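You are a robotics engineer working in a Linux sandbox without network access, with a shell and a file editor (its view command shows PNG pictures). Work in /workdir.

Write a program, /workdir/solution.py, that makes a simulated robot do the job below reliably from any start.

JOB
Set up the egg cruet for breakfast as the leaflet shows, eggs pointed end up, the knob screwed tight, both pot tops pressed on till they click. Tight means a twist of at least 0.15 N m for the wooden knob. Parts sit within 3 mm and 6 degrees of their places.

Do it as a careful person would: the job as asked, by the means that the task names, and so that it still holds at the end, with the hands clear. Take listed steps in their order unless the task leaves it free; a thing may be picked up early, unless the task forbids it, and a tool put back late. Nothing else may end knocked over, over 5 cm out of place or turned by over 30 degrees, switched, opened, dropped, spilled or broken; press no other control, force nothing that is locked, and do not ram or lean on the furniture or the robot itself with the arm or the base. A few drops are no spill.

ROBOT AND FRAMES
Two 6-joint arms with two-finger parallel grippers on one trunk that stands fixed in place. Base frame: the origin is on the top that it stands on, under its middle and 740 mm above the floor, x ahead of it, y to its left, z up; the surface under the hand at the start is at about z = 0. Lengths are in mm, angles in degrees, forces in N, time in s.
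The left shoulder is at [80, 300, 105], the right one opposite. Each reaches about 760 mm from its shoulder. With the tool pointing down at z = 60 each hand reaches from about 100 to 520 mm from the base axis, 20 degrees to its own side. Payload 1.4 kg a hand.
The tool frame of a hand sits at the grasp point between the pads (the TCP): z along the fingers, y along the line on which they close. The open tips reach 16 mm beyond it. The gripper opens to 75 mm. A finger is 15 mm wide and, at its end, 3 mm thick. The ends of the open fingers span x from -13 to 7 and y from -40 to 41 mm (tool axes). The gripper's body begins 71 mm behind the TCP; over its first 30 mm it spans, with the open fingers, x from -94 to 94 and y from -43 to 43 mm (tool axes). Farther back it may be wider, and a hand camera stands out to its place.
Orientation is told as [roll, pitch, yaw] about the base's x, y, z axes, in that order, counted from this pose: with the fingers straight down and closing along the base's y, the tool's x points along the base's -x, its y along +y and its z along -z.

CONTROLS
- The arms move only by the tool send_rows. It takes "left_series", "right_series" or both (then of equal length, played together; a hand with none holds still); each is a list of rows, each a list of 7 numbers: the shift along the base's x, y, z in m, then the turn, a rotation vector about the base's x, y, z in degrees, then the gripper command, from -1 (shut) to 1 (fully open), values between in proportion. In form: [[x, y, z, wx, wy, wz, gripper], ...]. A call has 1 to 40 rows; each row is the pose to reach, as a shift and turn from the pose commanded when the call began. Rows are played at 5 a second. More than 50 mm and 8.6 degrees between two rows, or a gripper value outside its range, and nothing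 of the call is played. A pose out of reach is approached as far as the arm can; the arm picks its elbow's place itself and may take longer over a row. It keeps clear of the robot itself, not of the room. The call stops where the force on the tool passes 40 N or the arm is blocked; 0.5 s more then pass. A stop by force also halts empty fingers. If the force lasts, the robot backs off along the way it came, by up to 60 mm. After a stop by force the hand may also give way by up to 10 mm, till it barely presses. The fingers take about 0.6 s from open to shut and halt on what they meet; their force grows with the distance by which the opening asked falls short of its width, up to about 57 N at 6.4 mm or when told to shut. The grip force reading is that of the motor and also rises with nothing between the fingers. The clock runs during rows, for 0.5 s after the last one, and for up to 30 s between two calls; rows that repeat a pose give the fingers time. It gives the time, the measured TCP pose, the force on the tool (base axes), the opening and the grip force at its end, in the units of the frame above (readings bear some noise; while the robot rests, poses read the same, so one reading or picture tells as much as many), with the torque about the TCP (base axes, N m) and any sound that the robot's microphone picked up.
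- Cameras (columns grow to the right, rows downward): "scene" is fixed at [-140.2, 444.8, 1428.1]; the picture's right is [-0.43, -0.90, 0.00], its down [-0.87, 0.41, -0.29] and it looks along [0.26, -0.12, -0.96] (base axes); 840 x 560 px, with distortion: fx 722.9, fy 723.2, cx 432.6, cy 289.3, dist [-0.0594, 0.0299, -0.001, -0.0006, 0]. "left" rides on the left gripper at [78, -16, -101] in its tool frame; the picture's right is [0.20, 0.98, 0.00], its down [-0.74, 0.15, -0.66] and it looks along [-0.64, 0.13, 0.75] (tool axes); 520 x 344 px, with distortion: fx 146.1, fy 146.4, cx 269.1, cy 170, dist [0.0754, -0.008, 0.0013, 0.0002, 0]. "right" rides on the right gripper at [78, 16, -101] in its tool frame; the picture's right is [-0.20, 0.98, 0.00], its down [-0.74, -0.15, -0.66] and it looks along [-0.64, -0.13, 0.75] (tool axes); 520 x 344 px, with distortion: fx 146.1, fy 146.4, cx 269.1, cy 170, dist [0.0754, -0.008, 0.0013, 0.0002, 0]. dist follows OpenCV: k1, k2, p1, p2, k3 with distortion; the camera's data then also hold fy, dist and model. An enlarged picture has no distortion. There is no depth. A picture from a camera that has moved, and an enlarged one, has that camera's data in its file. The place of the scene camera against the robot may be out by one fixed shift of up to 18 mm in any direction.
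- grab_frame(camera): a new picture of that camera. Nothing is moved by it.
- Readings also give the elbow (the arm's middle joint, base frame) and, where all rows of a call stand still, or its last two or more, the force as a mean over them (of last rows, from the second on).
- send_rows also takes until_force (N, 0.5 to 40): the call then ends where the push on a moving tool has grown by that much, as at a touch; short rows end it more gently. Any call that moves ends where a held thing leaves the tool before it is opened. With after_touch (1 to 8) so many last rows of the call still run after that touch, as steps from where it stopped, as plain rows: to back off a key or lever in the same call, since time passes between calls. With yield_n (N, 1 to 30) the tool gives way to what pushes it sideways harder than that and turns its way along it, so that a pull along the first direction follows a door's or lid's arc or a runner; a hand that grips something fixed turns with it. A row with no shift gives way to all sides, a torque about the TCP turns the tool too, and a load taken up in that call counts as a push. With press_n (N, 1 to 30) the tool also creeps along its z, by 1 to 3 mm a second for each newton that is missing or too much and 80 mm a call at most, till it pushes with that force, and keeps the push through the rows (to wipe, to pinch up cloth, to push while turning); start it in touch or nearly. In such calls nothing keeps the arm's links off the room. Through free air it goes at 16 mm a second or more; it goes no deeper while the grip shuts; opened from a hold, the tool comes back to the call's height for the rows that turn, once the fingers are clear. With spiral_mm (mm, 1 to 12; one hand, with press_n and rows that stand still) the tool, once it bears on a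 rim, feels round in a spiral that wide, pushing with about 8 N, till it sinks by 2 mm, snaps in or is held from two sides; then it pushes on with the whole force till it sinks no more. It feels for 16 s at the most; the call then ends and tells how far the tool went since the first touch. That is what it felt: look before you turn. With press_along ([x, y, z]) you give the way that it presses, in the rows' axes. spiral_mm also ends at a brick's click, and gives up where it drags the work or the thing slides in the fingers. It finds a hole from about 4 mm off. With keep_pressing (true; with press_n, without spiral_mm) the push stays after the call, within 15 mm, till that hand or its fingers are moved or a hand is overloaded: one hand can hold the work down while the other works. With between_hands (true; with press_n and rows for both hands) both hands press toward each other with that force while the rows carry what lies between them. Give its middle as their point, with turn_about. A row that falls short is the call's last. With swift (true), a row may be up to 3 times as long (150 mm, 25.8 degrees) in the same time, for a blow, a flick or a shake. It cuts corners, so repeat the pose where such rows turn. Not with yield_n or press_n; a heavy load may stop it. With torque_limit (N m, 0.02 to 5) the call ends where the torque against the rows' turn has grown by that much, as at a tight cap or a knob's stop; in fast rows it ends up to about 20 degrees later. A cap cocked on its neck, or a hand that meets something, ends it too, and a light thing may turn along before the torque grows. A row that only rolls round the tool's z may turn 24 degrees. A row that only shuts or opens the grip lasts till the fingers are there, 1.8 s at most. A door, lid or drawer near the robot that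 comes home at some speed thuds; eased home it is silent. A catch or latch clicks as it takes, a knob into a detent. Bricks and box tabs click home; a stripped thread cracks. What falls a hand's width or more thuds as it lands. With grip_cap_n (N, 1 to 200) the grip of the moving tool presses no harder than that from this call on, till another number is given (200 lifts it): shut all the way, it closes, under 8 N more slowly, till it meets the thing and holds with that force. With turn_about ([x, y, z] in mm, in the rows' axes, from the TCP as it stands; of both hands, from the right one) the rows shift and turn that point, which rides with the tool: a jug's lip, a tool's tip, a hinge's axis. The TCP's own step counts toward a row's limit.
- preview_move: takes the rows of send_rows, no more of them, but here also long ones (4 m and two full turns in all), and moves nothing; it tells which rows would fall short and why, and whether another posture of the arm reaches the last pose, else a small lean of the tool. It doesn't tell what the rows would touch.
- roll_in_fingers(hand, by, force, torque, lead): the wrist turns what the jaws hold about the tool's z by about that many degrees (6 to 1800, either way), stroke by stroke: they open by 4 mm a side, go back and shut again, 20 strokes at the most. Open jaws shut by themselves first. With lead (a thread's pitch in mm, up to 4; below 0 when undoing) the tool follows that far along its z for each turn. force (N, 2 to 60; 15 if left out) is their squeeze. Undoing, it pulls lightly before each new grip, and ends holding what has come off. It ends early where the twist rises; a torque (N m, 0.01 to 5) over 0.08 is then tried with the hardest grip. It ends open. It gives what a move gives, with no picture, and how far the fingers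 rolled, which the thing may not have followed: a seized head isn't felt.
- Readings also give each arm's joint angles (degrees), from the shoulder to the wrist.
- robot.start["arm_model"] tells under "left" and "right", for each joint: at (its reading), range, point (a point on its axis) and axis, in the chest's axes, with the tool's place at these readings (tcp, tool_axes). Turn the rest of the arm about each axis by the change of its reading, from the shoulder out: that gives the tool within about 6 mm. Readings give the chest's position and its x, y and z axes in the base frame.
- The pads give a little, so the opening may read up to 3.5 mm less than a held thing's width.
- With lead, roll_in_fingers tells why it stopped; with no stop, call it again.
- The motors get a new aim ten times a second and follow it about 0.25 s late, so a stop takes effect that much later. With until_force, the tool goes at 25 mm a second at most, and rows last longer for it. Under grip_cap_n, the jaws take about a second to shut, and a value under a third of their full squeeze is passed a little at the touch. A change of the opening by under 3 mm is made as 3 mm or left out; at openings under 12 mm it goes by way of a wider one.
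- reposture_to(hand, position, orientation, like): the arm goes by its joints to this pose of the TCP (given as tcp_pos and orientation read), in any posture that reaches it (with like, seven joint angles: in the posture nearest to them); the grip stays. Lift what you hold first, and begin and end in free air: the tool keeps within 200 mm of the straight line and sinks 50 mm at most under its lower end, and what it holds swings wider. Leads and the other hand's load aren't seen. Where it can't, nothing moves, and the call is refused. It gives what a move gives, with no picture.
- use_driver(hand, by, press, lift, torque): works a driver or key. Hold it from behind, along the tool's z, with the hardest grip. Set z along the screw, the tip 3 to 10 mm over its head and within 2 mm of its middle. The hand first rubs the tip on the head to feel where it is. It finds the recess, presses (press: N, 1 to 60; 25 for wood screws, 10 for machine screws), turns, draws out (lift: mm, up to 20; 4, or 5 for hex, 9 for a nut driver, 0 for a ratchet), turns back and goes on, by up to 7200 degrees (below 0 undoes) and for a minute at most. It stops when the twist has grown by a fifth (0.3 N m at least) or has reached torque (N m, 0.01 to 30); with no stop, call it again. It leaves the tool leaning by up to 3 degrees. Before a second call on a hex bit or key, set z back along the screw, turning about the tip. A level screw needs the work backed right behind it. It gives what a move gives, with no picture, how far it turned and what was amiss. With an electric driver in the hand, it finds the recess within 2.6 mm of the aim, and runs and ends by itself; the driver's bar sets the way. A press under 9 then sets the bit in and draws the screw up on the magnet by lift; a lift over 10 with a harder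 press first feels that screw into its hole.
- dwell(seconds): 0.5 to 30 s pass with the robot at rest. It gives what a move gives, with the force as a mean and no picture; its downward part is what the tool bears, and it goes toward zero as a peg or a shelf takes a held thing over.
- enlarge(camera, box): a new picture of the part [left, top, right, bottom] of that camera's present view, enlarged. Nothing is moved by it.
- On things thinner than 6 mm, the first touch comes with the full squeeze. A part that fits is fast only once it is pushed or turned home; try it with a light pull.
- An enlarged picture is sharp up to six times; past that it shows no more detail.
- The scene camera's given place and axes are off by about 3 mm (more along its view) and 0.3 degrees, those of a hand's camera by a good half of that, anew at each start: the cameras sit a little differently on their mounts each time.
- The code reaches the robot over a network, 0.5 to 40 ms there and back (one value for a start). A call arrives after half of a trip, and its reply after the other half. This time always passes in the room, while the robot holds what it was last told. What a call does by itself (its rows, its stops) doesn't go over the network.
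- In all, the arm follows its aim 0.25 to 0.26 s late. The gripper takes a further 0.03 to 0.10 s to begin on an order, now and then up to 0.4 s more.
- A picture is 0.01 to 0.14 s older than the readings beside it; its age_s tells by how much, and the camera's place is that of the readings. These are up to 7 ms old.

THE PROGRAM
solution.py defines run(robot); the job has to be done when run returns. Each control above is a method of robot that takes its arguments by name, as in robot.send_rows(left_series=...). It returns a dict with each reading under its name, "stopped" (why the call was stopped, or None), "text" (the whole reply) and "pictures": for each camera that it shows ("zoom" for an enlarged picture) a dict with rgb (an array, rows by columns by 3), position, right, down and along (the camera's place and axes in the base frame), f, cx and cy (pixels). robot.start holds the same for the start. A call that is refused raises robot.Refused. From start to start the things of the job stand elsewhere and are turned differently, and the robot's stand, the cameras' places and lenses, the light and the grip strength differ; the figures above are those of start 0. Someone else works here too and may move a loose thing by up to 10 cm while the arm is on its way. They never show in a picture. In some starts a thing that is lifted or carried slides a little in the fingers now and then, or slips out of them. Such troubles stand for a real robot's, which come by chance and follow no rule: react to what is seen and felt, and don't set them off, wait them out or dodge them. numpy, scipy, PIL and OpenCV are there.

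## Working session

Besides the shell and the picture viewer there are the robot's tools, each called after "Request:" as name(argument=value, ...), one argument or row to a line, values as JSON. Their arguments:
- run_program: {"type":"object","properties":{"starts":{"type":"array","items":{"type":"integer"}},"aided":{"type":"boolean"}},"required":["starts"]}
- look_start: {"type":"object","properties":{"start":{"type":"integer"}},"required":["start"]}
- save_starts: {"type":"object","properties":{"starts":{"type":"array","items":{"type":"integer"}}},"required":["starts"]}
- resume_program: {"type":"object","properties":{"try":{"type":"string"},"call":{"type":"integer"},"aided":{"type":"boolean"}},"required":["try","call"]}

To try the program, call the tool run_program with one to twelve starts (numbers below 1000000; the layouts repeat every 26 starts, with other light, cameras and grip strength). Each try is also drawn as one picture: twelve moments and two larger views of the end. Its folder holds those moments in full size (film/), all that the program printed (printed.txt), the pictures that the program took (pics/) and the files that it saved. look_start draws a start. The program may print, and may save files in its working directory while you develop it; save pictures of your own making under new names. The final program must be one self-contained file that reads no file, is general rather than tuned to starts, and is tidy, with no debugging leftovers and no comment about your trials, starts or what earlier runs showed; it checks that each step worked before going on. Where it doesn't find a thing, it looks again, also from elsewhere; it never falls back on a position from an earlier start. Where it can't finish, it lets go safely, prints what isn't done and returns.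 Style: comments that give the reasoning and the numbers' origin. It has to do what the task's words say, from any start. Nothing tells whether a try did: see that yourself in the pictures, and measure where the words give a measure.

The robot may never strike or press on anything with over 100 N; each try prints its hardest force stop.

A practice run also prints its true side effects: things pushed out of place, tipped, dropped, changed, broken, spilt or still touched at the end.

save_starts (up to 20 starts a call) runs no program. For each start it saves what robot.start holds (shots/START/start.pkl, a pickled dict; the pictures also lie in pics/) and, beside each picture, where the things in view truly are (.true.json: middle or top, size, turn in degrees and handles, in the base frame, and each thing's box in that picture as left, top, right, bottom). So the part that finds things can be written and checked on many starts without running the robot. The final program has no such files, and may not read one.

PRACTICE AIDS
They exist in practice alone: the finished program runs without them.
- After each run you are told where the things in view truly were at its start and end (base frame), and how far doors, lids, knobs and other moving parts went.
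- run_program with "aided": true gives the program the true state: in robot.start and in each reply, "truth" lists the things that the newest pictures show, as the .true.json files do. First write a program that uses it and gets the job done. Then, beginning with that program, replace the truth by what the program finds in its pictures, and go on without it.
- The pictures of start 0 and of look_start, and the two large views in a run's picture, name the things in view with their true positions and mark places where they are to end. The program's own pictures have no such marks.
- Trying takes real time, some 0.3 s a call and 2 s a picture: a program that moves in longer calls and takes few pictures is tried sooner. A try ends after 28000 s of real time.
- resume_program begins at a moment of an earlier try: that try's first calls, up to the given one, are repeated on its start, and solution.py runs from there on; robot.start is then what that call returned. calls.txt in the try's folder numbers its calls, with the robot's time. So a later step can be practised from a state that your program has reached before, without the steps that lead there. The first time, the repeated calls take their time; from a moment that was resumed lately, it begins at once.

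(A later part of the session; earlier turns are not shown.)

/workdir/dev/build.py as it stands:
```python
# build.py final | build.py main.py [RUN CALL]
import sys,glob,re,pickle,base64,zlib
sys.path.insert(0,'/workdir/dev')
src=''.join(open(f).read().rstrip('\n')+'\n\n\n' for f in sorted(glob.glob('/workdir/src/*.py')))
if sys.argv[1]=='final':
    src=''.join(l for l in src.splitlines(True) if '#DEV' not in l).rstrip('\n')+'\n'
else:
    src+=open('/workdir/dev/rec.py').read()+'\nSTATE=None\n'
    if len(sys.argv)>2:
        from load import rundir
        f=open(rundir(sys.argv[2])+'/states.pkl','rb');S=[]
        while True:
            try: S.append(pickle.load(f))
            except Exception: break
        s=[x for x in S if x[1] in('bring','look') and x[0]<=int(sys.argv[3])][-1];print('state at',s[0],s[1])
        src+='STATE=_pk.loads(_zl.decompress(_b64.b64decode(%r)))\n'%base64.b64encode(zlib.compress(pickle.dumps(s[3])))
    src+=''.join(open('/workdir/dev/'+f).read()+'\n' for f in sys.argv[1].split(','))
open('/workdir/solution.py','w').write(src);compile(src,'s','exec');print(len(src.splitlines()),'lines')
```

```bash
cd /workdir; cat src/e_scene.py src/f_bench.py
```

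```text
# ---------------------------------------------------------------- searching pictures

LARGE = ("base", "tray", "leaflet", "block")
ROUND = ("column", "cup", "egg", "nest", "pot", "top", "knob")
# The tilts at which a part comes to rest when it is not standing, worked out from its outline.
LYING = {"column": (93,), "cup": (80, 180), "egg": (92,), "pot": (90,), "top": (90, 180), "knob": (90,),
         "spoon": (90, -90), "gallery": (161,)}
# Wide bounds on `Picture.colours`, lower and upper, for the things that may look so. Bare metal mirrors the trays.
PALETTE = {
    ("tray",): ((-1.5, 0.05, -0.05), (0.4, 0.6, 0.4)),
    ("block",): ((-1.5, 0.08, 0.16), (0.5, 0.7, 1.0)),
    ("leaflet",): ((-0.3, -0.08, -0.12), (1.5, 0.2, 0.2)),
    ("egg",): ((-0.9, 0.15, 0.12), (0.9, 0.8, 0.8)),
    ("cup",): ((-1.6, -3.0, -0.25), (0.5, -0.1, 0.2)),
    ("knob",): ((-3.0, 0.03, -0.15), (-0.35, 0.6, 0.4)),
    ("top", "silver"): ((-0.85, -0.14, -0.18), (1.5, 0.27, 0.4)),
    ("top", "gold"): ((-1.1, -0.05, 0.35), (1.5, 0.5, 3.0)),
    ("column", "spoon"): ((-1.6, -0.2, -0.2), (1.5, 0.45, 0.5)),
    ("base", "gallery", "pot"): ((-3.0, -0.12, -0.2), (1.5, 0.27, 0.27)),
}
CELL = 24.0
TABLE = grid(np.arange(-24, 560, CELL), np.arange(-720, 721, CELL), 0)


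def suits(kind, colours):
    return np.any([((colours > low) & (colours < high)).all(-1) for kinds, (low, high) in PALETTE.items() if kind in kinds], axis=0)


def box_around(picture, points, least):
    """The part of a picture that holds the points: of the picture's shape, and at least `least` pixels wide."""
    pixels = np.clip(picture.project(points), 0, picture.size)
    size = picture.size * min(1.0, max(least / picture.size[0], *(1.15 * np.ptp(pixels, axis=0) / picture.size)))
    corner = np.clip((pixels.min(0) + pixels.max(0) - size) / 2, 0, picture.size - size)
    return np.r_[corner, corner + size].astype(int).tolist()


def close_box(picture, points):
    """A box around the points that gives up to 3.5 pixels a mm; enlarging is sharp up to six times."""
    scale = picture.f[0] / picture.camera.local(points)[:, 2].mean()
    return box_around(picture, points, picture.size[0] * max(scale / 3.5, 1 / 6))


def tiles_over(picture, cells):
    """Boxes to enlarge, with the table cells that each shows whole, at about 1.2 pixels a mm."""
    if not len(cells):
        return
    scale = picture.f[0] / np.median(picture.camera.local(cells)[:, 2])
    size = picture.size * np.clip(scale / 1.2, 1 / 6, 0.6)
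    corners = grid(*[np.linspace(0, 1, 21)] * 2) * (picture.size - size)
    pixels = np.clip(picture.project(cells[:, None] + grid((-36, 36), (-36, 36), (0, 50))), 0, picture.size)
    shows = ((pixels.min(1) >= corners[:, None] - 1) & (pixels.max(1) <= corners[:, None] + size + 1)).all(-1)
    while shows.sum(1).max() > 2:
        best = np.argmax(shows @ (1 / np.sqrt(shows.sum(0) + 1)))
        yield np.r_[corners[best], corners[best] + size].astype(int).tolist(), cells[shows[best]]
        shows[:, shows[best]] = False


@functools.lru_cache(maxsize=None)
def extent(kind):
    return np.array([np.min([s.low for s in SHAPES[kind]], axis=0), np.max([s.high for s in SHAPES[kind]], axis=0)])


def size_of(kind):
    return np.ptp(extent(kind), axis=0)


@functools.lru_cache(maxsize=None)
def resting(kind, tilt):
    """The pose of a thing that rests at this tilt with its middle over the origin."""
    pose = turn(Y, float(tilt))
    if tilt and kind in LYING:
        pose[:3, 3] = -carry(pose, extent(kind)).mean(0)
        pose[2, 3] -= carry(pose, np.concatenate([s.start for s in SHAPES[kind]]))[:, 2].min()
    return pose


def search(picture, kind, solids, tilt, cells):
    """Slides a thing's outline over the table cells in every turn. Returns the best scores and their poses."""
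    size = size_of(kind).max()
    around = cells[:, None] + grid(*[np.linspace(-1, 1, 5) * max(size / 4, 14)] * 2, 12)
    cells = cells[suits(kind, picture.colours(around)).sum(1) > 2]
    if not len(cells):
        return []
    step = 6.0 if kind in LARGE else 2.0
    period = 360 if tilt % 180 or solids != SHAPES[kind] else 0 if kind in ROUND else 90 if kind == "gallery" else 180
    yaws = np.linspace(0, period, int(np.radians(period) * size / 3 / step) + 1, endpoint=False)
    offsets = grid(*[np.arange(step - CELL, CELL, 2 * step) / 2] * 2, 0)
    span = min(np.median(norm(cells - picture.camera.p, axis=1)) / 7, 100 * step)
    patches = np.unique(np.round(cells[:, :2] / span), axis=0, return_inverse=True)[1].ravel()
    hits = []
    for patch in range(patches.max() + 1):
        spots = (cells[patches == patch, None] + offsets).reshape(-1, 3)
        middle = spots.mean(0)
        scale = picture.f[0] / picture.camera.local(middle)[2]
        slides = np.float32(np.c_[np.ones(len(spots)), picture.project(spots) - picture.project(middle), spots - middle])
        scores = np.zeros((len(yaws), len(spots)))
        for k, yaw in enumerate(yaws):
            probe = Thing(kind, frame(middle) @ turn(Z, yaw) @ resting(kind, tilt), solids=solids)
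            edges = Edges(picture, [probe], [], max(size * scale / 14, 2.0))
            if len(edges.owner) > 15:
                # Perspective makes the outline grow and shear as it slides.
                points = np.vstack([edges.world(), middle])
                flow = picture.project(points + np.eye(3)[:, None]) - picture.project(points)
                effects = [edges.pixels, *np.eye(2)[:, None] + 0 * edges.pixels, *flow[:, :-1] - flow[:, -1:]]
                pixels = np.tensordot(slides, np.float32(effects), 1)
                scores[k] = edges.support(pixels, 2 if step * scale < 3.5 else 3) * min(1.0, len(edges.owner) / 30)
        for _ in range(5 if kind == "tray" else 3):
            k, i = np.unravel_index(np.argmax(scores), scores.shape)
            hits.append((scores[k, i], frame(spots[i]) @ turn(Z, yaws[k]) @ resting(kind, tilt)))
            # A tray is nearly square and fits two of its own edges crosswise too, so both turns stay in the running.
            rivals = (np.abs(wrap(yaws - yaws[k], 180.0)) < 45) | (kind != "tray")
            scores[np.ix_(rivals, norm(spots - spots[i], axis=1) < size / 2)] = 0.0
    return hits
# ---------------------------------------------------------------- what lies on the table

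# In the order of searching: what is large or has a colour of its own comes first and explains edges away for the rest.
WANTED = {"base": 1, "tray": 2, "leaflet": 1, "block": 1, "cup": 4, "egg": 4, "gallery": 1, "column": 1, "pot": 2,
          "top": 2, "knob": 1, "spoon": 4}
# These are only in the way, and are not missed if they can't be made out.
SCENERY = ("nest", "leaflet")
# Two of a kind, and which of their colour figures is the greater for the second: brightness or yellowness.
PAIRS = {"pot": ("pepper", "salt", 0), "top": ("silver", "gold", 2)}
# By how many degrees a part may turn in the fingers between two looks, about the tool's axes. An egg's turn hardly shows.
LOOSENESS = {"egg": (0.1, 0.1, 0.0), "gallery": (0.7, 3.0, 2.0), "spoon": (3.0, 3.0, 3.0)}
# Pictures don't tell how these are turned about their own axis. A spoon seen from the front looks the same within
# 5 degrees; the hole that it came from tells better.
SPINLESS = ROUND + ("spoon",)


def resting_doubt(thing, mm, close=False):
    """A thing that stands on something known can only be off along the table, and in its turn if that shows.

    Just how a fallen part lies can only be told from a `close` picture.
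    """
    spin = min(130 / np.abs(thing.R @ size_of(thing.kind))[:2].max(), 3.0)
    if thing.kind in LYING and tilt_of(thing.pose) > 3:
        return mm * np.array([1, 1, 0.6 * close, spin * close, spin * close, spin])
    return mm * np.array([1, 1, 0, 0, 0, spin * (thing.kind not in SPINLESS)])


def least_score(thing):
    """The share of its edges that a thing shows if it is where it should be. The block's long ones still fit when it has slid."""
    return 0.45 if thing.kind == "block" else 0.29


def gauge(arm, picture):
    """Finds how the held part sits in the fingers, unless the picture shows it just as before.

    A bright part mirrors what it nears, and edges behind it then pass for its own. So only the first three
    pictures of a grip count, and they count together, as the part stays while the background changes.
    """
    picture = copy.copy(picture)
    picture.camera = Thing("camera", arm.mount)
    part, hand = Thing(arm.held.kind, arm.in_hand), Thing("hand", solids=hand_solids(arm.width), margin=0.5)
    doubt = np.eye(6)
    doubt[:3, 3:] = np.radians(np.cross(np.eye(3), part.p)).T
    doubt *= (1.0, 0.3, 1.0) + LOOSENESS.get(part.kind, (0.7, 3.0, 0.0))
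    if part.kind == "spoon":
        doubt[:, 3:] = doubt[:, 3:] @ part.R * (1, 1, 0)
    part.doubt = doubt / 1000
    unmoved = fit([picture], [part], [hand], [part], (0.8,))
    part.doubt = doubt * (4 if unmoved < 0.3 else 1.5)
    hunt([picture], part, [hand])
    arm.held.score, arm.held.count = max(part.score, unmoved), part.count
    say("  held %.2f %.2f" % (unmoved, part.score), "SLID" * int(part.score > unmoved + 0.15 and len(arm.album) > 0), change(arm.in_hand, part.pose), arm.width)  #DEV
    if part.score > unmoved + 0.15 or not arm.album:
        arm.album, arm.in_hand = [], part.pose
    if len(arm.album) < 3:
        arm.album.append(picture)
        part.pose, part.doubt = arm.in_hand, doubt
        fit(arm.album, [part], [hand], [part], (3.0, 2.5, 1.5, 0.8))
        arm.in_hand = part.pose
    arm.held.pose = arm.tool @ arm.in_hand


def middle_of(kind, pose):
    return carry(pose, extent(kind)).mean(0)


def levelled(kind, pose):
    """Little shows how a lying part has rolled, so its y axis is kept level, for the jaws to close along."""
    roll = wrap(np.degrees(np.arctan2(-pose[2, 1], -pose[2, 0])), 180.0 if kind == "spoon" else 360.0)
    return pose @ turn(Z, roll) if kind in SPINLESS and 30 < tilt_of(pose) < 150 else pose


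def alike(find, known):
    """Whether a find is too near a known thing of its kind, or too like its counterpart in colour, to be another one."""
    kind = find.kind
    return (norm(middle_of(kind, find.pose) - middle_of(kind, known.pose)) < 0.8 * np.median(size_of(kind))
            or kind in PAIRS and abs(find.colour - known.colour)[PAIRS[kind][2]] < 0.25)


class Bench:
    """The arms and the things, kept up to date with the cameras."""

    def __init__(self, robot):
        self.robot = robot
        self.arms = [Arm(robot, hand) for hand in SIDE]
        self.stand, self.table = Thing("stand", margin=5.0), Thing("table")
        self.eye = Thing("camera", camera_pose(robot.start["pictures"]["scene"]))
        # The grippers are grey, and every camera sees one: a hand's sees its palm, the scene camera both backs.
        palm, back = grid(range(-60, 10, 5), range(-35, 36, 5), -66), grid(range(-60, -25, 4), range(-20, 21, 4), range(-200, -70, 10))
        greys = {arm.hand: carry(arm.tool, palm) for arm in self.arms}
        greys["scene"] = np.concatenate([carry(arm.tool, back) for arm in self.arms])
        self.gains = {name: Picture(data, Thing("camera", camera_pose(data))).balance(greys[name])
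                      for name, data in robot.start["pictures"].items()}
        self.parts = [Thing(kind, name=name) for kind, number in WANTED.items() for name in PAIRS.get(kind, [kind] * number)[:number]]
        for part in self.parts:
            part.known = False
        self.vacated, self.put_off, self.shunned, self.ring_shades = [], [], [], []
        self.busy, self.tight = (None, None), False

    @property
    def things(self):
        return [t for t in self.parts if t.root.known]

    @property
    def missing(self):
        return [t for t in self.parts if not t.known and t.kind not in SCENERY and t not in self.put_off]

    def all(self, kind):
        return [t for t in self.things if kind in (t.kind, t.name)]

    def one(self, kind):
        return next(t for t in self.parts if kind in (t.kind, t.name))

    def other(self, arm):
        return self.arms[arm is self.arms[0]]

    def perch(self, thing):
        """A seat just where the thing is now."""
        host, depth = (thing.seat.host, thing.seat.depth) if thing.seat else (self.table, 0.0)
        return Seat(host, inv(host.pose) @ thing.pose, depth)

    def holes(self):
        """The block's holes, for a spoon with its hollow toward the robot."""
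        return [Seat(self.one("block"), frame((0, y, 76.0 - COLLAR)), COLLAR) for y in (-75, -25, 25, 75)]

    def steps(self):
        """The leaflet, picture by picture: a part's name and its seats."""
        base, white = self.one("base"), RING_X * np.sign(np.median(self.ring_shades or [1.0]))
        yield "column", [Seat(base, shift(Z, PLATE), ROD_TOP - PLATE)]
        yield "cup", [Seat(base, frame(p), 13.0) for p in grid((PEG_XY, -PEG_XY), (PEG_XY, -PEG_XY), PLATE)]
        yield "salt", [Seat(base, frame((white, 0, PLATE)), 9.2)]
        yield "pepper", [Seat(base, frame((-white, 0, PLATE)), 9.2)]
        yield "silver", [Seat(self.one("salt"), shift(Z, 46.0), 8.0)]
        yield "gold", [Seat(self.one("pepper"), shift(Z, 46.0), 8.0)]
        yield "egg", [Seat(cup, shift(Z, 25.5), 19.5) for cup in self.parts if cup.kind == "cup"]
        yield "gallery", [Seat(base, shift(Z, 96.0), ROD_TOP - 96.0)]
        yield "knob", [Seat(base, shift(Z, KNOB_HOME), ROD_TOP - KNOB_HOME)]
        yield "spoon", [Seat(self.one("gallery"), turn(Z, 90.0 * k) @ frame((-SLOT_X, 0, 6.0 - COLLAR)), COLLAR) for k in range(4)]

    def racks(self, part):
        """The empty seats in which a part that can't stand by itself may wait."""
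        if part.kind == "spoon":
            seats = dict(self.steps())["spoon"] + self.holes()
            seats = [Seat(s.host, s.local @ turn(Z, way), s.depth) for s in seats for way in (0.0, 180.0)]
        else:
            seats = [Seat(nest, np.eye(4), 12.0) for nest in self.all("nest") if part.kind == "egg"]
        return [s for s in seats if self.vacant(s, part)]

    def vacant(self, seat, part):
        return all(t is part or norm(t.p - seat.pose[:3, 3]) > 20 for t in self.all(part.kind))

    def floor(self, points):
        """The points set down on the table, a tray or the base's plate."""
        points = points * (1, 1, 0)
        for thing in self.all("tray") + self.all("base"):
            inside = (np.abs(thing.local(points)) < extent(thing.kind)[1])[..., :2].all(-1)
            points = points + inside[..., None] * Z * (PLATE if thing.kind == "base" else TRAY_FLOOR)
        return points

    def lose(self, thing):
        say("LOST", thing.name, thing.p, thing.score, thing.count)  #DEV
        self.vacated.append((thing.kind, thing.pose))
        if thing.kind == "tray" or thing.root.kind == "nest":
            # Nests are part of their tray and too faint to be found, but for the eggs in them.
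            self.parts = [t for t in self.parts if t.kind != "nest" or any(egg.root is t for egg in self.all("egg") if egg is not thing)]
< truncated lines 279-304 >
... k not in LARGE]:
                self.recognise(kind, name, whole, tiles, screens, thorough)

    def candidates(self, part, tilts, tiles, screens):
        """Where the tiles seem to show the part, with all that sits in it; the most convincing first."""
        kind, size = part.kind, size_of(part.kind).max()
        riders = [t for t in self.parts if t.seat and t.root is part]
        solids = part.solids + [s.carried(inv(part.pose) @ t.pose) for t in riders for s in t.solids]
        # What has gone astray may also sit in a seat.
        seats = [s for s in dict(self.steps()).get(part.name, []) if self.vacant(s, part)] + self.racks(part)
        seats = [s for s in seats if s.host.root.known and any(k == kind for k, _ in self.vacated)]
        hits, tried = [], []
        for picture, cells in tiles:
            # The leaflet stands behind the base; elsewhere, walls and doors look much like it.
            cells = self.floor(cells[(kind != "leaflet") | (norm(cells - self.one("base").p - 200 * X, axis=1) < 160)])
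            hits += [(*hit, None, picture) for tilt in tilts for hit in search(picture, kind, solids, tilt, cells)]
            hits += [(1.0, s.pose, s, picture) for s in seats if picture.holds(picture.project(s.pose[:3, 3]), 30)]
        for score, pose, seat, picture in sorted(hits, key=lambda hit: -hit[0]):
            if score < 0.15 or len(tried) > WANTED[kind] * len(tilts) + len(seats) + 8:
                break
            thing = Thing(kind, pose, solids=solids)
            body = thing.skin(max(4.0, size // 20))
            body = thing.world(0.7 * body + 0.3 * body.mean(0))
            if any(norm(change(t.pose, pose) / np.repeat((size, 250), 3)) < 0.25 for t in tried):
                continue
            seen = picture.shows(body + 3 * Z, screens)
            taken = not seat and kind != "tray" and any((t.distance(body + 3 * Z) < -0.5).mean() > 0.06 for t in self.things)
            if seen.mean() < 0.3 or taken:
                continue
            thing.seat, thing.colour = seat, np.median(picture.colours(body[seen]), axis=0)
            if riders or suits(kind, thing.colour):
                thing.doubt = resting_doubt(thing, 1.0 if seat else 4.0) + (0, 0, 6.0 * (kind in LARGE), 0, 0, 0)
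                self.rate(thing, picture, screens, (2.0, 1.2, 0.8))
                tried.append(thing)
        return sorted(tried, key=lambda t: -t.score)

    def rate(self, thing, picture, screens, blur):
        """Fits a find and scores it, about 1 for a true one. Edges that are hidden or belong to a known thing prove nothing."""
        fit([picture], [thing], screens, [thing], blur)
        edges, explained = Edges(picture, [thing], screens), cKDTree(Edges(picture, self.things + [self.stand], [], 2.0).pixels)
        new = (explained.query(edges.pixels)[0] > 2.0).sum() / max(len(Edges(picture, [thing], []).owner), 20)
        thing.score = (thing.score + edges.weakest_support()) * min(1.0, new / 0.6) if new else 0.0

    def recognise(self, kind, name, whole, tiles, screens, thorough):
        """Searches for the missing things of one kind. A `thorough` search takes less for granted and accepts more."""
        wanted = [t for t in self.parts if t.kind == kind and not t.known]
        astray = [pose for k, pose in self.vacated if k == kind]
        if not wanted or (kind == "leaflet" and not self.all("base")):
            return
        # Only the knob is laid out on its side, and spoons stand in their block; what has gone astray may lie anyhow.
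        tilts = {"leaflet": (30,), "spoon": ()}.get(kind, (0,)) + LYING.get(kind, ()) * bool(thorough or astray or kind == "knob")
        screens, close_ups = screens + self.things, []
        found = [t for t in self.candidates(wanted[0], tilts, tiles, screens) if t.score > 0.55][:len(wanted) * len(tilts) + 3]
        first = {t: t.score for t in found}  #DEV
        for thing in found:
            if kind not in LARGE:
                # Only a closer picture tells a standing part from a lying one, or from a chance pattern.
                points = thing.world(thing.skin(4.0))
                close = next((p for p in close_ups if p.holds(p.project(points), 20).all()), None)
                close_ups.append(close or self.picture(name, whole.camera, close_box(whole, points)))
                thing.doubt = resting_doubt(thing, 2.0, True) + np.array([0, 0, 1.5, 4, 4, 0]) * bool(astray and not thing.seat)
                self.rate(thing, close_ups[-1], screens, (4.0, 2.5, 1.5, 0.8))
            thing.score -= self.remoteness(thing.p) / 1000 + 0.05 * (kind in LYING and tilt_of(thing.pose) > 30)
            if kind == "tray" and self.all("base"):
                # The trays flank the base; the grain of a wooden table can look like one farther off.
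                thing.score -= max(norm(thing.p - self.one("base").p) - 400, 0) / 1000
            thing.score -= 0.15 * sum(norm(change(pose, thing.pose) * (1, 1, 1, 0.3, 0.3, 0.3)) < 12 for pose in astray)
        found.sort(key=lambda t: -t.score)
        if found:  #DEV
            say("cand", kind, *[f'{first[t]:.2f}>{t.score:.2f}@{t.p[0]:.0f},{t.p[1]:.0f}/{tilt_of(t.pose):.0f}' for t in found])  #DEV
            self.robot.cands(kind, found, len(wanted))  #DEV
        for thing in found:
            if wanted and thing.score > (0.62 if thorough else 0.75) and not any(alike(thing, t) for t in self.all(kind)):
                self.adopt(wanted.pop(0), thing)
        if kind in PAIRS and not wanted and not any(t.seat for t in self.all(kind)):
            *names, telling = PAIRS[kind]
            for thing, label in zip(sorted(self.all(kind), key=lambda t: t.colour[telling]), names):
                thing.name = label

    def adopt(self, part, found):
        """Takes a find for a missing part. What sits in the part has moved with it."""
        upright, pose = tilt_of(found.pose) < 5, levelled(part.kind, found.pose)
        if upright:
            pose = frame(middle_of(part.kind, pose) - middle_of(part.kind, np.eye(4))) @ turn(Z, yaw_of(pose))
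        if not found.seat:
            lowest = carry(pose, np.concatenate([s.start for s in part.solids]))[:, 2].min()
            pose = shift(Z, self.floor(middle_of(part.kind, pose))[2] - lowest * (part.kind in LYING) - pose[2, 3] * (part.kind in LARGE)) @ pose
        if part.kind == "tray":
            for thing in [t for t in self.things if found.distance(t.p + 2 * Z) < 0 and t.root.p[2] < 1]:
                thing.pose, thing.root.doubt = shift(Z, TRAY_FLOOR) @ thing.pose, resting_doubt(thing.root, 2.5)
        if part.kind in ("base", "block") and part.R[:, 0] @ pose[:3, 0] < 0:
            pose = pose @ turn(Z, 180.0)
        move = pose @ inv(part.pose)
        for rider in [t for t in self.parts if t.root is part]:
            rider.pose = move @ rider.pose
        part.known, part.seat, part.colour, part.doubt = True, found.seat, found.colour, resting_doubt(part, 2.5)
        if part.kind == "egg" and tilt_of(pose) < 60 and not part.seat:
            nest = Thing("nest", frame(self.floor(part.world(20 * Z))), (2.5, 2.5, 0, 0, 0, 0))
            self.parts = [t for t in self.parts if t.kind != "nest" or norm(t.p - nest.p) > 30] + [nest]
            part.seat, part.doubt = Seat(nest, inv(nest.pose) @ pose, 12.0), part.doubt * (not upright)
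        if part.kind == "block" and not any(k == "spoon" for k, _ in self.vacated):
            for spoon, hole in zip([t for t in self.missing if t.kind == "spoon"], self.holes()):
                spoon.known, spoon.seat, spoon.pose, spoon.doubt = True, hole, hole.pose, resting_doubt(spoon, 1.0)

    def align_eye(self, pictures, screens):
        """Fits the scene camera to the known things.

        At first it sets the frame itself, but its given height may be 18 mm off; how large the things look tells by how much.
        Later the hands know better, and it shows what has been moved meanwhile.
        """
        loose = [t for t in self.things if not t.seat and all(arm.held is not t for arm in self.arms)]
        if loose and self.arms[0].sightings:
            self.eye.doubt = np.array([10.0, 10.0, 10.0, 0.4, 0.4, 0.4])
            fit(pictures, loose, screens + self.things, [self.eye], (10, 7, 5, 3, 2))
            say("recheck", *[f'{t.name}{t.score:.2f}' for t in loose])  #DEV
            for thing in loose:
                if thing.count > 30 and thing.score < 0.2 and thing.kind not in SCENERY:
                    self.lose(thing)
        elif loose and not self.eye.doubt.any():
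            self.eye.doubt = np.array([0, 0, 10.0, 0.2, 0.2, 0])
            for thing in self.things:
                thing.doubt, thing.parent = resting_doubt(thing, 10.0), thing.seat and thing.root
            fit(pictures, loose, screens + self.things, [self.eye] + loose, (5, 3, 2, 1.2, 0.8))
            for thing in self.things:
                thing.doubt = resting_doubt(thing, 1.5)
            say("eye", self.eye.p - self.robot.start["pictures"]["scene"]["position"], np.array([t.score for t in loose]))  #DEV

    def find_fingers(self, arm):
        """The camera sits some millimetres off its given place; the open fingers show by how much."""
        camera = Thing("camera", arm.mount, (2.5, 2.5, 2.5, 0, 0, 0))
        whole = Picture(self.robot.start["pictures"][arm.hand], camera)
        close = self.picture(arm.hand, camera, box_around(whole, grid((-10, 8), (-50, 50), (20, -15)), 90))
        roots = Thing("hand", solids=[box(40, 70, -40, -22, at=(-30, 0, 0))])
        if fit([close], fingertips(arm.width), [roots], [camera], (8, 6, 4, 3, 2, 1, 0.7)) > 0.55:
            arm.mount = camera.pose
            return True
        return False

    def look(self, arm, *details):
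        """Fits the camera's pose, the things in view and the held one to a new picture, and notes what has gone.

        Each of the details, a set of points, gets an enlarged picture too. Returns the pictures and what hides things.
        """
        self.robot.state(self, "look", arm.hand, details)  #DEV
        camera, held = arm.camera(), arm.held
        wide = self.picture(arm.hand, camera)
        hand = Thing("hand", solids=hand_solids(arm.width), margin=0.5)
        screens = [hand, self.stand, self.other(arm).body(self.other(arm).q)] + [held] * bool(held)
        things = [t for t in self.things if t not in (held, self.other(arm).held)]
        for thing in things + screens:
            thing.parent = camera if thing in (held, hand) else thing.seat and thing.root
        expected = camera.pose

        def attempt(swivel, blur=(3.0, 2.0, 1.0)):
            camera.pose = frame(arm.tool[:3, 3], rot(swivel)) @ frame(-arm.tool[:3, 3]) @ expected
            hand.pose = camera.pose @ inv(arm.mount)
            if held:
                held.pose = hand.pose @ arm.in_hand
            return fit([wide], things, screens, [camera], blur) if blur else 0.0

        attempt(np.zeros(3), ())
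        bare, novice = not things or len(Edges(wide, things, screens).owner) < 100, len(arm.sightings) < 3
        if not bare and (novice or attempt(np.zeros(3)) < 0.45):
            attempt(np.zeros(3), ())
            swivels = [np.zeros(3)] + swivel_search(wide, things, screens, arm.tool[:3, 3], 8.0 if novice else 2.0)
            if attempt(max(swivels, key=attempt)) < 0.25 and novice:
                raise Lost(f"the {arm.hand} camera does not show what it should")
        pictures = [wide] + [self.picture(arm.hand, camera, box_around(wide, points, 120)) for points in details]
        score = 0  #DEV
        if things:
            fit(pictures, things, screens, [camera] + things, (3.0, 2.0, 1.2, 0.8) if details else (2.0, 1.2, 0.8))
            score = sum(t.score * t.count for t in things) / max(sum(t.count for t in things), 1)  #DEV
            arm.learn(camera)
        for thing in things:
            # Halved certainty, since the things' errors are not independent; and never quite certain.
            thing.doubt = np.minimum(thing.doubt, np.maximum(2 * np.sqrt(np.diag(thing.covariance)), resting_doubt(thing, 0.5)))
            if thing.kind == "base" and thing.count > 100:
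                # But the base becomes the fixed point, or camera and things would creep off together, look by look.
                thing.doubt[:2] *= 0.7
        say("look", arm.hand, "%.2f" % score, "BARE" * bare, "cam", change(expected @ inv(arm.mount), arm.tool), *[f'{t.name}{t.score:.2f}/{t.count:.0f}' for t in things if t.count > 12 and t.score < 0.35])  #DEV
        if held:
            held.count = 0
            if wide.shows(held.world(held.skin(4.0)), things).mean() > 0.8:
                gauge(arm, pictures[-1])
        self.robot.fitted(pictures, things + [held] * bool(held), screens)  #DEV
        self.compare_rings(wide, screens + things)
        for thing in sorted(things, key=lambda t: t.seat is not None):
            if thing.root.known and thing.count > 12 and thing.score < least_score(thing) and norm(thing.p - camera.p) < 380:
                self.second_look(arm.hand, wide, thing, screens + self.things)
            thing.pose = levelled(thing.kind, thing.pose)
        return pictures, screens

    def second_look(self, name, wide, thing, screens):
        """A thing's edges were not where they should be: is it only a little off, too hidden to tell, or gone?"""
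        points = thing.world(thing.skin(6.0))
        if thing.kind in SCENERY or wide.shows(points, [s for s in screens if s.root is not thing]).mean() < 0.3:
            return
        pictures = [wide, self.picture(name, wide.camera, box_around(wide, points, 130))]
        placed = thing.seat and thing.root.kind in LARGE
        double = Thing(thing.kind, thing.pose, resting_doubt(thing, 0.7 if placed else 4.0))
        hunt(pictures, double, [s for s in screens if s is not thing])
        thing.score = double.score
        say("  second look", thing.name, double.score, double.count, change(thing.pose, double.pose))  #DEV
        if double.count > 30 and double.score < (0.18 if placed else least_score(thing)):
            self.lose(thing)
        elif not placed:
            move = double.pose @ inv(thing.pose)
            for rider in [t for t in self.things if t.root is thing.root]:
                rider.pose = move @ rider.pose

    def compare_rings(self, picture, screens):
        """Notes how much lighter the ring on the base's +x side looks than the other; shine misleads a single picture."""
        base = self.one("base")
        rings = [base.world(skin(solid, 3.0)) + 0.6 * Z for solid in SHAPES["base"][3:5]]
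        seen = [picture.shows(ring, [s for s in screens if s is not base]) for ring in rings]
        if base.known and min(s.mean() for s in seen) > 0.4 and not any(pot.seat for pot in self.all("pot")):
            self.ring_shades.append(np.subtract(*[np.median(picture.colours(r[s])[:, 0]) for r, s in zip(rings, seen)]))
```

```bash
cd /workdir; sed -n 158,195p src/f_bench.py; python dev/build.py final; cp solution.py dev/old/solution_run40.py; rm -rf dev/old/src_run40; cp -r src dev/old/src_run40
```

```text
        return points

    def lose(self, thing):
        say("LOST", thing.name, thing.p, thing.score, thing.count)  #DEV
        self.vacated.append((thing.kind, thing.pose))
        if thing.kind == "tray" or thing.root.kind == "nest":
            # Nests are part of their tray and too faint to be found, but for the eggs in them.
            self.parts = [t for t in self.parts if t.kind != "nest" or any(egg.root is t for egg in self.all("egg") if egg is not thing)]
        thing.known, thing.seat, thing.parent = False, None, None
        self.put_off = [t for t in self.put_off if t is not thing]

    def picture(self, name, camera, box=None):
        if box is None:
            return Picture(self.robot.grab_frame(camera=name)["pictures"][name], camera, self.gains[name])
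        return Picture(self.robot.enlarge(camera=name, box=box)["pictures"]["zoom"], camera, self.gains[name])

    def remoteness(self, points):
        """How far points are outside the likely zone: around trays and base, and around where a missing thing last was."""
        zones = [(t.p, 350) for t in self.all("tray") + self.all("base")]
        zones += [(np.array([330, y, 0]), 350) for y in (-330, 0, 330) if len(zones) < 3]
        zones += [(t.p, 150) for t in self.missing if t.p.any()]
        return np.maximum(np.min([norm((points - centre)[..., :2], axis=-1) - radius for centre, radius in zones], axis=0), 0)

    def scan(self, name, whole, cells, screens, thorough):
        """Searches table cells for the missing things: large ones in a camera's whole picture, the rest in enlarged tiles."""
        around = TABLE[(cKDTree(cells).query(TABLE)[0] < 120) & whole.holds(whole.project(TABLE))]
        for kind in LARGE:
            self.recognise(kind, name, whole, [(whole, around)], screens, thorough)
        if name == "scene" or self.missing:
            cells = cells[thorough | (self.remoteness(cells) == 0)]
            tiles = [(self.picture(name, whole.camera, box), some) for box, some in tiles_over(whole, cells)]
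            if name == "scene":
                self.align_eye([whole] + [tile for tile, _ in tiles], screens)
            for kind in [k for k in WANTED if k not in LARGE]:
                self.recognise(kind, name, whole, tiles, screens, thorough)

    def candidates(self, part, tilts, tiles, screens):
        """Where the tiles seem to show the part, with all that sits in it; the most convincing first."""
2076 lines
```

```bash
cd /workdir; cat src/g_plan.py src/h_scout.py
```

```text
# ---------------------------------------------------------------- choosing grips and ways

Grip = collections.namedtuple("Grip", "height depth squeeze")
# How high on a part the pads meet it, how far beyond the TCP they do so, and their force in N.
GRIPS = {
    "column": Grip(40.5, 6.0, 25),
    "cup": Grip(43.0, 6.0, 15),
    "egg": Grip(24.3, 10.0, 6),
    "pot": Grip(33.0, 6.0, 20),
    "top": Grip(10.0, 9.5, 30),
    "gallery": Grip(14.5, 10.5, 30),
    "knob": Grip(21.5, 7.0, 15),
    "spoon": Grip(89.7, 5.0, 20),
}
# Where else along a fallen part the pads may meet it, if something is in the way there, and the part's width at those places.
SPARE_GRIPS = {"column": {20: 17.6, 57: 17.6, 68: 17.6}, "cup": {2: 33.6}, "pot": {10: 32.0, 21: 32.0}, "knob": {6: 17.8},
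               "spoon": {20: 6.4, 42: 6.4, 62: 6.4}}
HOVER = 10.0  # how far over a seat's mouth a part is carried
HOP = 8.0  # what setting a part down on the way costs, on the scale of `grip_costs`


def grip_pose(kind, heading, lean, height=None):
    return shift(Z, height or GRIPS[kind].height) @ aim(np.asarray(heading, float), lean) @ frame((1.0, 0, -GRIPS[kind].depth))


def grips_of(kind, lying):
    """Tool poses in the part's frame. Those in one row are the same to the part, by its symmetry."""
    headings = {"gallery": [[0, 90, 180, 270]], "spoon": [[0], [90], [180], [270]]}.get(kind, [range(0, 360, 15)])
    leans = [*range(-45, 56, 5)] + [-135, -120, -105, -90, -75, -60, 65, 75, 90, 105, 120, 135] * (kind != "spoon")
    grips = [grip_pose(kind, row, lean) for row in headings for lean in leans]
    if lying and kind == "spoon":
        # It lies so flat that the lower corner of the 9 mm fingertips is aimed at its middle; they feel for the rest.
        grips += [grip_pose(kind, [heading], side * lean, height) @ shift(Z, -4.5 * abs(np.cos(np.radians(lean))) - 10.5)
                  for heading, side, lean in grid((0, 180), (1, -1), range(45, 136, 15)) for height in (None, *SPARE_GRIPS[kind])]
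    elif lying:
        grips += [grip_pose(kind, headings[0], side * lean, height)
                  for side, lean in grid((1, -1), range(45, 136, 15)) for height in SPARE_GRIPS.get(kind, ())]
    if lying and kind in ROUND and kind != "column":
        # When it has rolled against something, a short part can also be taken by its two ends.
        grips += [shift(Z, size_of(kind)[2] / 2) @ aim(np.array(headings[0], float), 90.0) @ turn(Z, roll) @ frame((1.0, 0, -8.0))
                  for roll in (90.0, -90.0)]
    # The slim parts are taken 2.5 mm less deep when they lie, which keeps the fingertips 5 mm over the table.
    return np.array(grips) @ shift(Z, -2.5 * (lying and kind in ("knob", "column")))


def height_at(kind, grips):
    """How far along a part the pads meet it."""
    return carry(grips, [(-1.0, 0, GRIPS[kind].depth)])[..., 0, 2]


def width_at(kind, grip):
    across = np.abs(grip[:3, 1]).argmax()
    widths = {GRIPS[kind].height: {"column": 23.0, "gallery": 21.1}.get(kind, size_of(kind)[across]), **SPARE_GRIPS.get(kind, {})}
    return widths[min(widths, key=lambda height: abs(height - height_at(kind, grip)) * (across != 2))]


def opening_for(kind, grip, spare):
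    return min(round(width_at(kind, grip) + 2 * spare), 75)


def rise_for(kind):
    """How far the hand must rise from its grip for the fingertips to pass over the part."""
    return size_of(kind)[2] - GRIPS[kind].height - GRIPS[kind].depth + 26.0


def posture_costs(arm, q):
    spare, room = arm.slack(q), own_room(q)
    return np.where((spare < 2) | (room < 8), np.inf, np.maximum(8 - spare, 0) / 3 + np.maximum(35 - room, 0) / 6)


def drawn_out(arm, seat, slant, height):
    """The motion that draws a part so high out of its seat, leaning toward the arm by `slant` degrees as it comes free."""
    mouth = seat.pose[:3, 3] + seat.depth * Z
    # The wrist needs about a degree of lean for each 5 mm of height.
    lean = np.maximum(slant + (np.asarray(height) - seat.depth) / 5, 0) * (slant > 0)
    return frame(mouth) @ turn(unit(np.cross(mouth - arm.foot[:3, 3], Z)), lean) @ shift(Z, height) @ frame(-mouth)


def best_slant(arm, kind, seat, tools):
    """The slant at which to leave or enter a seat, and its cost. Only the gallery's short, roomy slots allow any."""
    slants = np.array([6.5, 4.0, 1.5, 0.0] if seat.host.kind == "gallery" else [0.0])

    def cost(slant, height):
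        return posture_costs(arm, arm.joints(drawn_out(arm, seat, slant, height) @ tools)) + slant ** 2 / 12

    # The way is hardest at its top, or where the leaning begins.
    costs = np.array([np.maximum(cost(s, max(rise_for(kind), seat.depth + HOVER)), cost(s, seat.depth - 5 * s)) for s in slants])
    return slants[costs.argmin(0)], costs.min(0)


def grip_costs(arm, kind, grips, seat, relief, spare, shunned):
    """How awkward each grip is for a part in this seat: about 1 for a small drawback, infinite if it can't be done."""
    pose, depth = seat.pose, seat.depth
    tools = pose @ grips
    q = arm.joints(tools)
    cost = np.maximum(posture_costs(arm, q), best_slant(arm, kind, seat, tools)[1])
    if kind == "knob" and depth:
        # It must be turned clockwise a little, three headings, before the thread holds it.
        cost[np.isinf([np.roll(cost, k, axis=1) for k in (1, 2, 3)]).any(0)] = np.inf
    # At 15 degrees of lean the camera sees both the foot of a part and the place under it.
    lean = np.degrees(np.arctan2(-tools[..., 2, 0], -tools[..., 2, 2]))
    cost += np.abs(lean - 15) ** 1.5 / 150 + (q[..., 5] / 110) ** 2
    cost += 2.0 * (np.abs(height_at(kind, grips) - GRIPS[kind].height) > 11)
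    # Held by its faces, a spoon shows the camera only its edge.
    cost += 2.0 * (kind == "spoon") * np.abs(grips[..., 0, 1])
    cost += np.where(np.abs(tools[..., 2, 1]) > 0.2, np.inf, 100 * tools[..., 2, 1] ** 2)
    for hand, tool in shunned:
        cost += 5.0 * (hand == arm.hand) * np.exp(-(change(tool, tools) ** 2).sum(-1) / 30 ** 2)
    for row in np.flatnonzero(np.isfinite(cost).any(1)):
        able = np.isfinite(cost[row])
        hand = hand_points(opening_for(kind, grips[row, 0], spare))
        points = carry(tools[row, able], hand)
        for margin, price in ((2, np.inf), (6, 2.5), (12, 1.0)):
            cost[row, able] += np.where(relief.gap(points, margin).min(-1) < -1.0, price, 0)
        cost[row, able] += np.maximum(14 - relief.gap(points[:, hand[:, 2] < -15], 6).min(-1), 0).clip(0, 14) / 4
        # The robot keeps its hands well away from the mast at the origin; the other arm's shoulder can't be swung aside.
        cost[row, able] += np.maximum(110 - norm(points[..., :2], axis=-1).min(-1), 0) / 10
        cost[row, able] += np.maximum(100 - norm(np.linspace(arm.foot[:2, 3], pose[:2, 3], 20), axis=1).min(), 0) / 5
        cost[row, able] += np.where(norm(points[..., :2] - arm.foot[:2, 3] * (1, -1), axis=-1).min(-1) < 110, np.inf, 0)
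        # The camera must see the mouth of the seat from above it, and the part as it is gripped.
        lens = (tools[row, able] @ arm.mount)[:, :3, 3]
        for eye, mark in ((lens + (depth + 5) * Z, pose[:3, 3] + (depth + 6) * Z), (lens, tools[row, able, :3, 3])):
            sight = mark + np.linspace(0.13, 1, 30)[:, None, None] * (eye - mark)
            cost[row, able] += 1.5 * (relief.gap(sight, 2).min(0) < 0) + 1.0 * (relief.gap(sight, 6).min(0) < 0)
    return cost


Move = collections.namedtuple("Move", "cost thing goal arm grip jaws seat grip_there")


def plan(bench, thing, goal, spare=8.0):
    """The first move of the best chain of moves that brings the thing to its goal; the open jaws leave `spare` mm a side."""
    relief = Relief([t for t in bench.things if t is not thing] + [bench.stand])
    grips = grips_of(thing.kind, tilt_of(thing.pose) > 30)

    def costs(seat, room):
        return np.array([grip_costs(arm, thing.kind, grips, seat, relief, room, bench.shunned) for arm in bench.arms])

    here = np.full((2,) + grips.shape[:2], np.inf)
    for a, arm in enumerate(bench.arms):
        if arm.held is thing:
            # The grip as it truly is takes the place of the one most like it.
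            row, column = np.unravel_index(np.argmin(norm(rotvec(grips @ arm.in_hand), axis=-1)), grips.shape[:2])
            grips[row], here[a, row] = grips[row] @ inv(arm.in_hand @ grips[row, column]), 0.0
    if np.isinf(here).all():
        here = costs(bench.perch(thing), spare)
    seats, there = [goal], costs(goal, 6.0)[None]
    if (here.min(-1) + there.min(-1)).min() > HOP + 1:
        seats += bench.relays(thing, relief)
        there = np.array([there[0]] + [costs(s, 8.0) for s in seats[1:]])
    best = there.min(-1)
    links = (best[:, None] + best).min((2, 3)) + HOP
    # A part that was left waiting in the goal, or sits badly in it, bars it for the others.
    to_go = np.where((np.arange(len(seats)) == 0) & bench.vacant(goal, thing), 0.0, np.inf)
    for _ in range(3):
        to_go = np.minimum(to_go, (links + to_go).min(1))
    total = here.min(-1) + best + to_go[:, None, None]
    if np.isinf(total).all() and spare > 3.5:
        return plan(bench, thing, goal, 3.5)
    s, a, row = np.unravel_index(np.argmin(total), total.shape)
    grip, grip_there = grips[row, here[a, row].argmin()], grips[row, there[s, a, row].argmin()]
    return Move(total.min(), thing, goal, bench.arms[a], grip, opening_for(thing.kind, grip, spare), seats[s], grip_there)


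def posture(swing, reach=250.0, height=220.0, heading=0.0, lean=25.0):
    return joints_for(turn(Z, swing) @ frame((reach, 0, height)) @ aim(heading, lean))


def way_to(bench, arm, goal):
    """Corners of the shortest clear way to the joint angles `goal`, through poses above and around both ends."""
    relief = Relief([t for t in bench.things if t is not arm.held] + [bench.stand])
    other = bench.other(arm).body(bench.other(arm).q)
    points = np.r_[hand_points(round(arm.width)), carry(arm.in_hand, arm.held.skin(4.0)) if arm.held else hand_points(round(arm.jaws))[:80]]

    def around(q):
        tool, (ahead, across, _) = arm.tool_at(q), rot(q[0] * Z).T
        shifts = grid((0, -70), (0, -60, 60), (0, 25, 60, 105, 160))[1:] @ [ahead, across, Z]
        # A hand that leans farther reaches higher.
        tries = arm.joints(frame(tool[:3, 3] + shifts[:, None], rot(np.outer((0, -12, -25, -45), across)) @ tool[:3, :3]))
        return [row[able][0] for row, able in zip(tries, arm.slack(tries) > 1) if able.any()] + [posture(q[0], height=270.0, lean=30.0)]

    nodes = np.array([arm.q, goal] + around(arm.q) + around(goal))
    # The ends may be tight; what counts is that the way from them, and straight over them, is no tighter.
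    ends = carry(arm.tool_at(nodes[:2]), points)
    leeway = {margin: np.minimum(relief.gap(ends, margin + 2) - 1, least) for margin, least in ((0, 4.0), (6, 2.0))}

    def toll(a, b):
        q, at = rows_along(nodes[[a, b]], 0.25), [k for k in (a, b) if k < 2]
        swept = carry(arm.tool_at(q), points)
        over = np.abs(swept - ends[:, None])[..., :2].max(-1) < 4
        over[at] = True
        if (any((relief.gap(swept, margin) < np.where(over, least[:, None], 4.0).min(0)).any() for margin, least in leeway.items())
                or own_room(q).min() < (own_room(nodes[:2]) - 2)[at].min(initial=25.0) or other.distance(swept[::3, ::5]).min() < 25):
            return np.inf
        return 1.0 * (relief.gap(swept, 12).min(1) < 6).sum() + 0.35 * (relief.gap(swept, 24).min(1) < 18).sum()

    lengths, weighed = np.abs(nodes[:, None] - nodes).max(-1) / 60 + 0.3, set()
    while True:
        total, before = dijkstra(lengths, indices=0, return_predecessors=True)
        if np.isinf(total[1]):
            raise Trouble(f"no clear way for the {arm.hand} hand")
        route = [1]
        while route[0]:
            route.insert(0, before[route[0]])
        legs = set(zip(route, route[1:])) - weighed
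        if not legs:
            return nodes[route]
        for leg in legs:
            lengths[leg] += toll(*leg)
        weighed |= legs
# ---------------------------------------------------------------- moving about and looking around

class Scout(Bench):
    """Takes the arms from place to place, and the cameras to where they can find what is missing."""

    def travel(self, arm, goal):
        self.follow(arm, way_to(self, arm, goal))

    def follow(self, arm, corners):
        say("travel", arm.hand, len(corners), corners[-1].round())  #DEV
        arrived = arm.play(rows_along(corners, 0.7 if arm.held else 1.0))
        arm.rest = np.eye(4)
        if not arrived:
            raise Trouble(f"the {arm.hand} hand was stopped on its way: {arm.reply['stopped']}")
        if np.abs(arm.q - corners[-1]).max() > 6:
            raise Trouble(f"the {arm.hand} hand did not get where it was sent")

    def park(self, arm):
        goal = posture(55.0 * SIDE[arm.hand])
        if np.abs(arm.q - goal).max() > 10:
            self.travel(arm, goal)

    def calibrate(self, arm):
        """Looks at the known things from four unlike postures, which tells most of the arm's errors."""
        offsets = np.array([t.p for t in self.things if t.kind != "leaflet"] + [(330, 0, 0)]) - arm.foot[:3, 3]
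        x, y, _ = np.exp(-norm(offsets, axis=1) / 120) @ offsets
        swing, fingers = np.clip(np.degrees(np.arctan2(y, x)), -45, 45), False
        for by, reach, heading, lean in ((0, 260, 0, 20), (-15, 280, 50, 35), (15, 330, -50, 35), (0, 380, 0, 25)):
            self.travel(arm, posture(swing + by, reach, 190.0, heading, lean))
            fingers = fingers or self.find_fingers(arm)
            try:
                self.look(arm)
            except Lost:
                continue
        say("errors", fingers, arm.errors)  #DEV

    def scene_scans(self, thorough):
        """Searches with the scene camera, the arms swung aside one way and then another. Returns which cells it saw."""
        whole = Picture(self.robot.start["pictures"]["scene"], self.eye)
        searched = np.zeros(len(TABLE), bool)
        for _ in range(3):
            left = ~searched & whole.shows(TABLE + 15 * Z, [self.stand] + self.all("leaflet")) & (thorough | (self.remoteness(TABLE) == 0))
            cells, parks = TABLE[left], {}
            for arm in self.arms:
                choices = [posture(swing * SIDE[arm.hand]) for swing in (55, 35, 75, 15, 95, -5, 115, -35)]
                parks[arm] = min(choices, key=lambda q: arm.body(q).hides(cells + 15 * Z, self.eye.p) @ (1 + 2 * (cells[:, 0] > 180)))
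            bodies = [arm.body(q) for arm, q in parks.items()]
            corners = cells[:, None] + grid((-15, 15), (-15, 15), 15)
            searched[left] = whole.shows(corners.reshape(-1, 3), bodies).reshape(-1, 4).all(1)
            if (searched & left).sum() < 12:
                break
            for arm in sorted(self.arms, key=lambda a: -parks[a][0] * SIDE[a.hand]):
                self.travel(arm, parks[arm])
            self.scan("scene", self.picture("scene", self.eye), TABLE[searched & left], [self.stand] + bodies, thorough)
            if not self.missing:
                break
        return searched

    def in_range(self, picture, screens):
        """Which table cells a hand camera shows well enough to search them."""
        inside = picture.holds(picture.project(TABLE + 20 * Z), 25)
        return inside & picture.shows(TABLE + 20 * Z, screens) & (norm(TABLE - picture.camera.p, axis=1) < 420)

    def hand_scan(self, arm, cells, thorough):
        (wide,), screens = self.look(arm)
        cells = TABLE[cells & self.in_range(wide, screens)]
        if len(cells):
            self.scan(arm.hand, wide, cells, screens, thorough)

    def sweep(self, hope, thorough):
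        """Searches with the hand cameras, first where `hope`, a weight for each table cell, is greatest."""
        stations, shows = [], []
        for arm, swing, reach, heading in itertools.product(self.arms, range(-45, 116, 20), (220, 330), (0, -65, 65)):
            q = posture(swing * SIDE[arm.hand], reach, 175.0, heading, 15.0)
            picture = Picture(self.robot.start["pictures"][arm.hand], Thing("camera", arm.tool_at(q) @ arm.mount))
            hand = Thing("hand", arm.tool_at(q), solids=hand_solids(arm.width), margin=8.0)
            if np.isfinite(posture_costs(arm, q)) and not arm.held:
                stations.append((arm, q))
                shows.append(self.in_range(picture, [hand, self.stand] + self.things))
        shows, times = np.array(shows), np.zeros(len(TABLE))
        for _ in range(10 if thorough else 6):
            best = np.argmax(shows @ (hope * 0.1 ** times))
            arm, q = stations[best]
            self.park(self.other(arm))
            self.travel(arm, q)
            self.hand_scan(arm, times < 3, thorough)
            if not self.missing:
                break
            times += shows[best]
            shows[best] = False

    def survey(self, nearby=None):
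        """Finds what is missing: with the camera of a hand that is `nearby`, then the scene camera, then both hands'."""
        self.robot.state(self, "bring", "survey")  #DEV
        if nearby and self.missing:
            self.hand_scan(nearby, cKDTree([t.p * (1, 1, 0) for t in self.missing]).query(TABLE)[0] < 150, False)
            if not self.missing:
                return
        for thorough in (False, True):
            searched = self.scene_scans(thorough)
            say("missing", [t.name for t in self.missing])  #DEV
            if not all(arm.sightings for arm in self.arms):
                for arm in self.arms:
                    self.park(self.other(arm))
                    self.calibrate(arm)
                # The scene camera set the frame that everything is known in; the arms tell where the robot stands in it.
                self.stand.pose = frame(np.mean([arm.errors[:3] for arm in self.arms], axis=0) * (1, 1, 0))
            if self.missing:
                unseen = ~searched | np.any([t.hides(TABLE + 20 * Z, self.eye.p) for t in self.things], axis=0)
                landmarks = [t.p for t in self.missing if t.p.any()] or [t.p for t in self.all("tray")] + [(330, 0, 0)]
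                self.sweep((0.15 + unseen) * np.exp(-(cKDTree(landmarks).query(TABLE)[0] / (300 + 200 * thorough)) ** 2), thorough)
            self.robot.state(self, "bring", "surveyed")  #DEV
            if not self.missing:
                return
        # The work goes on as far as it can without these; the emptier table may show them later.
        self.put_off += self.missing
```

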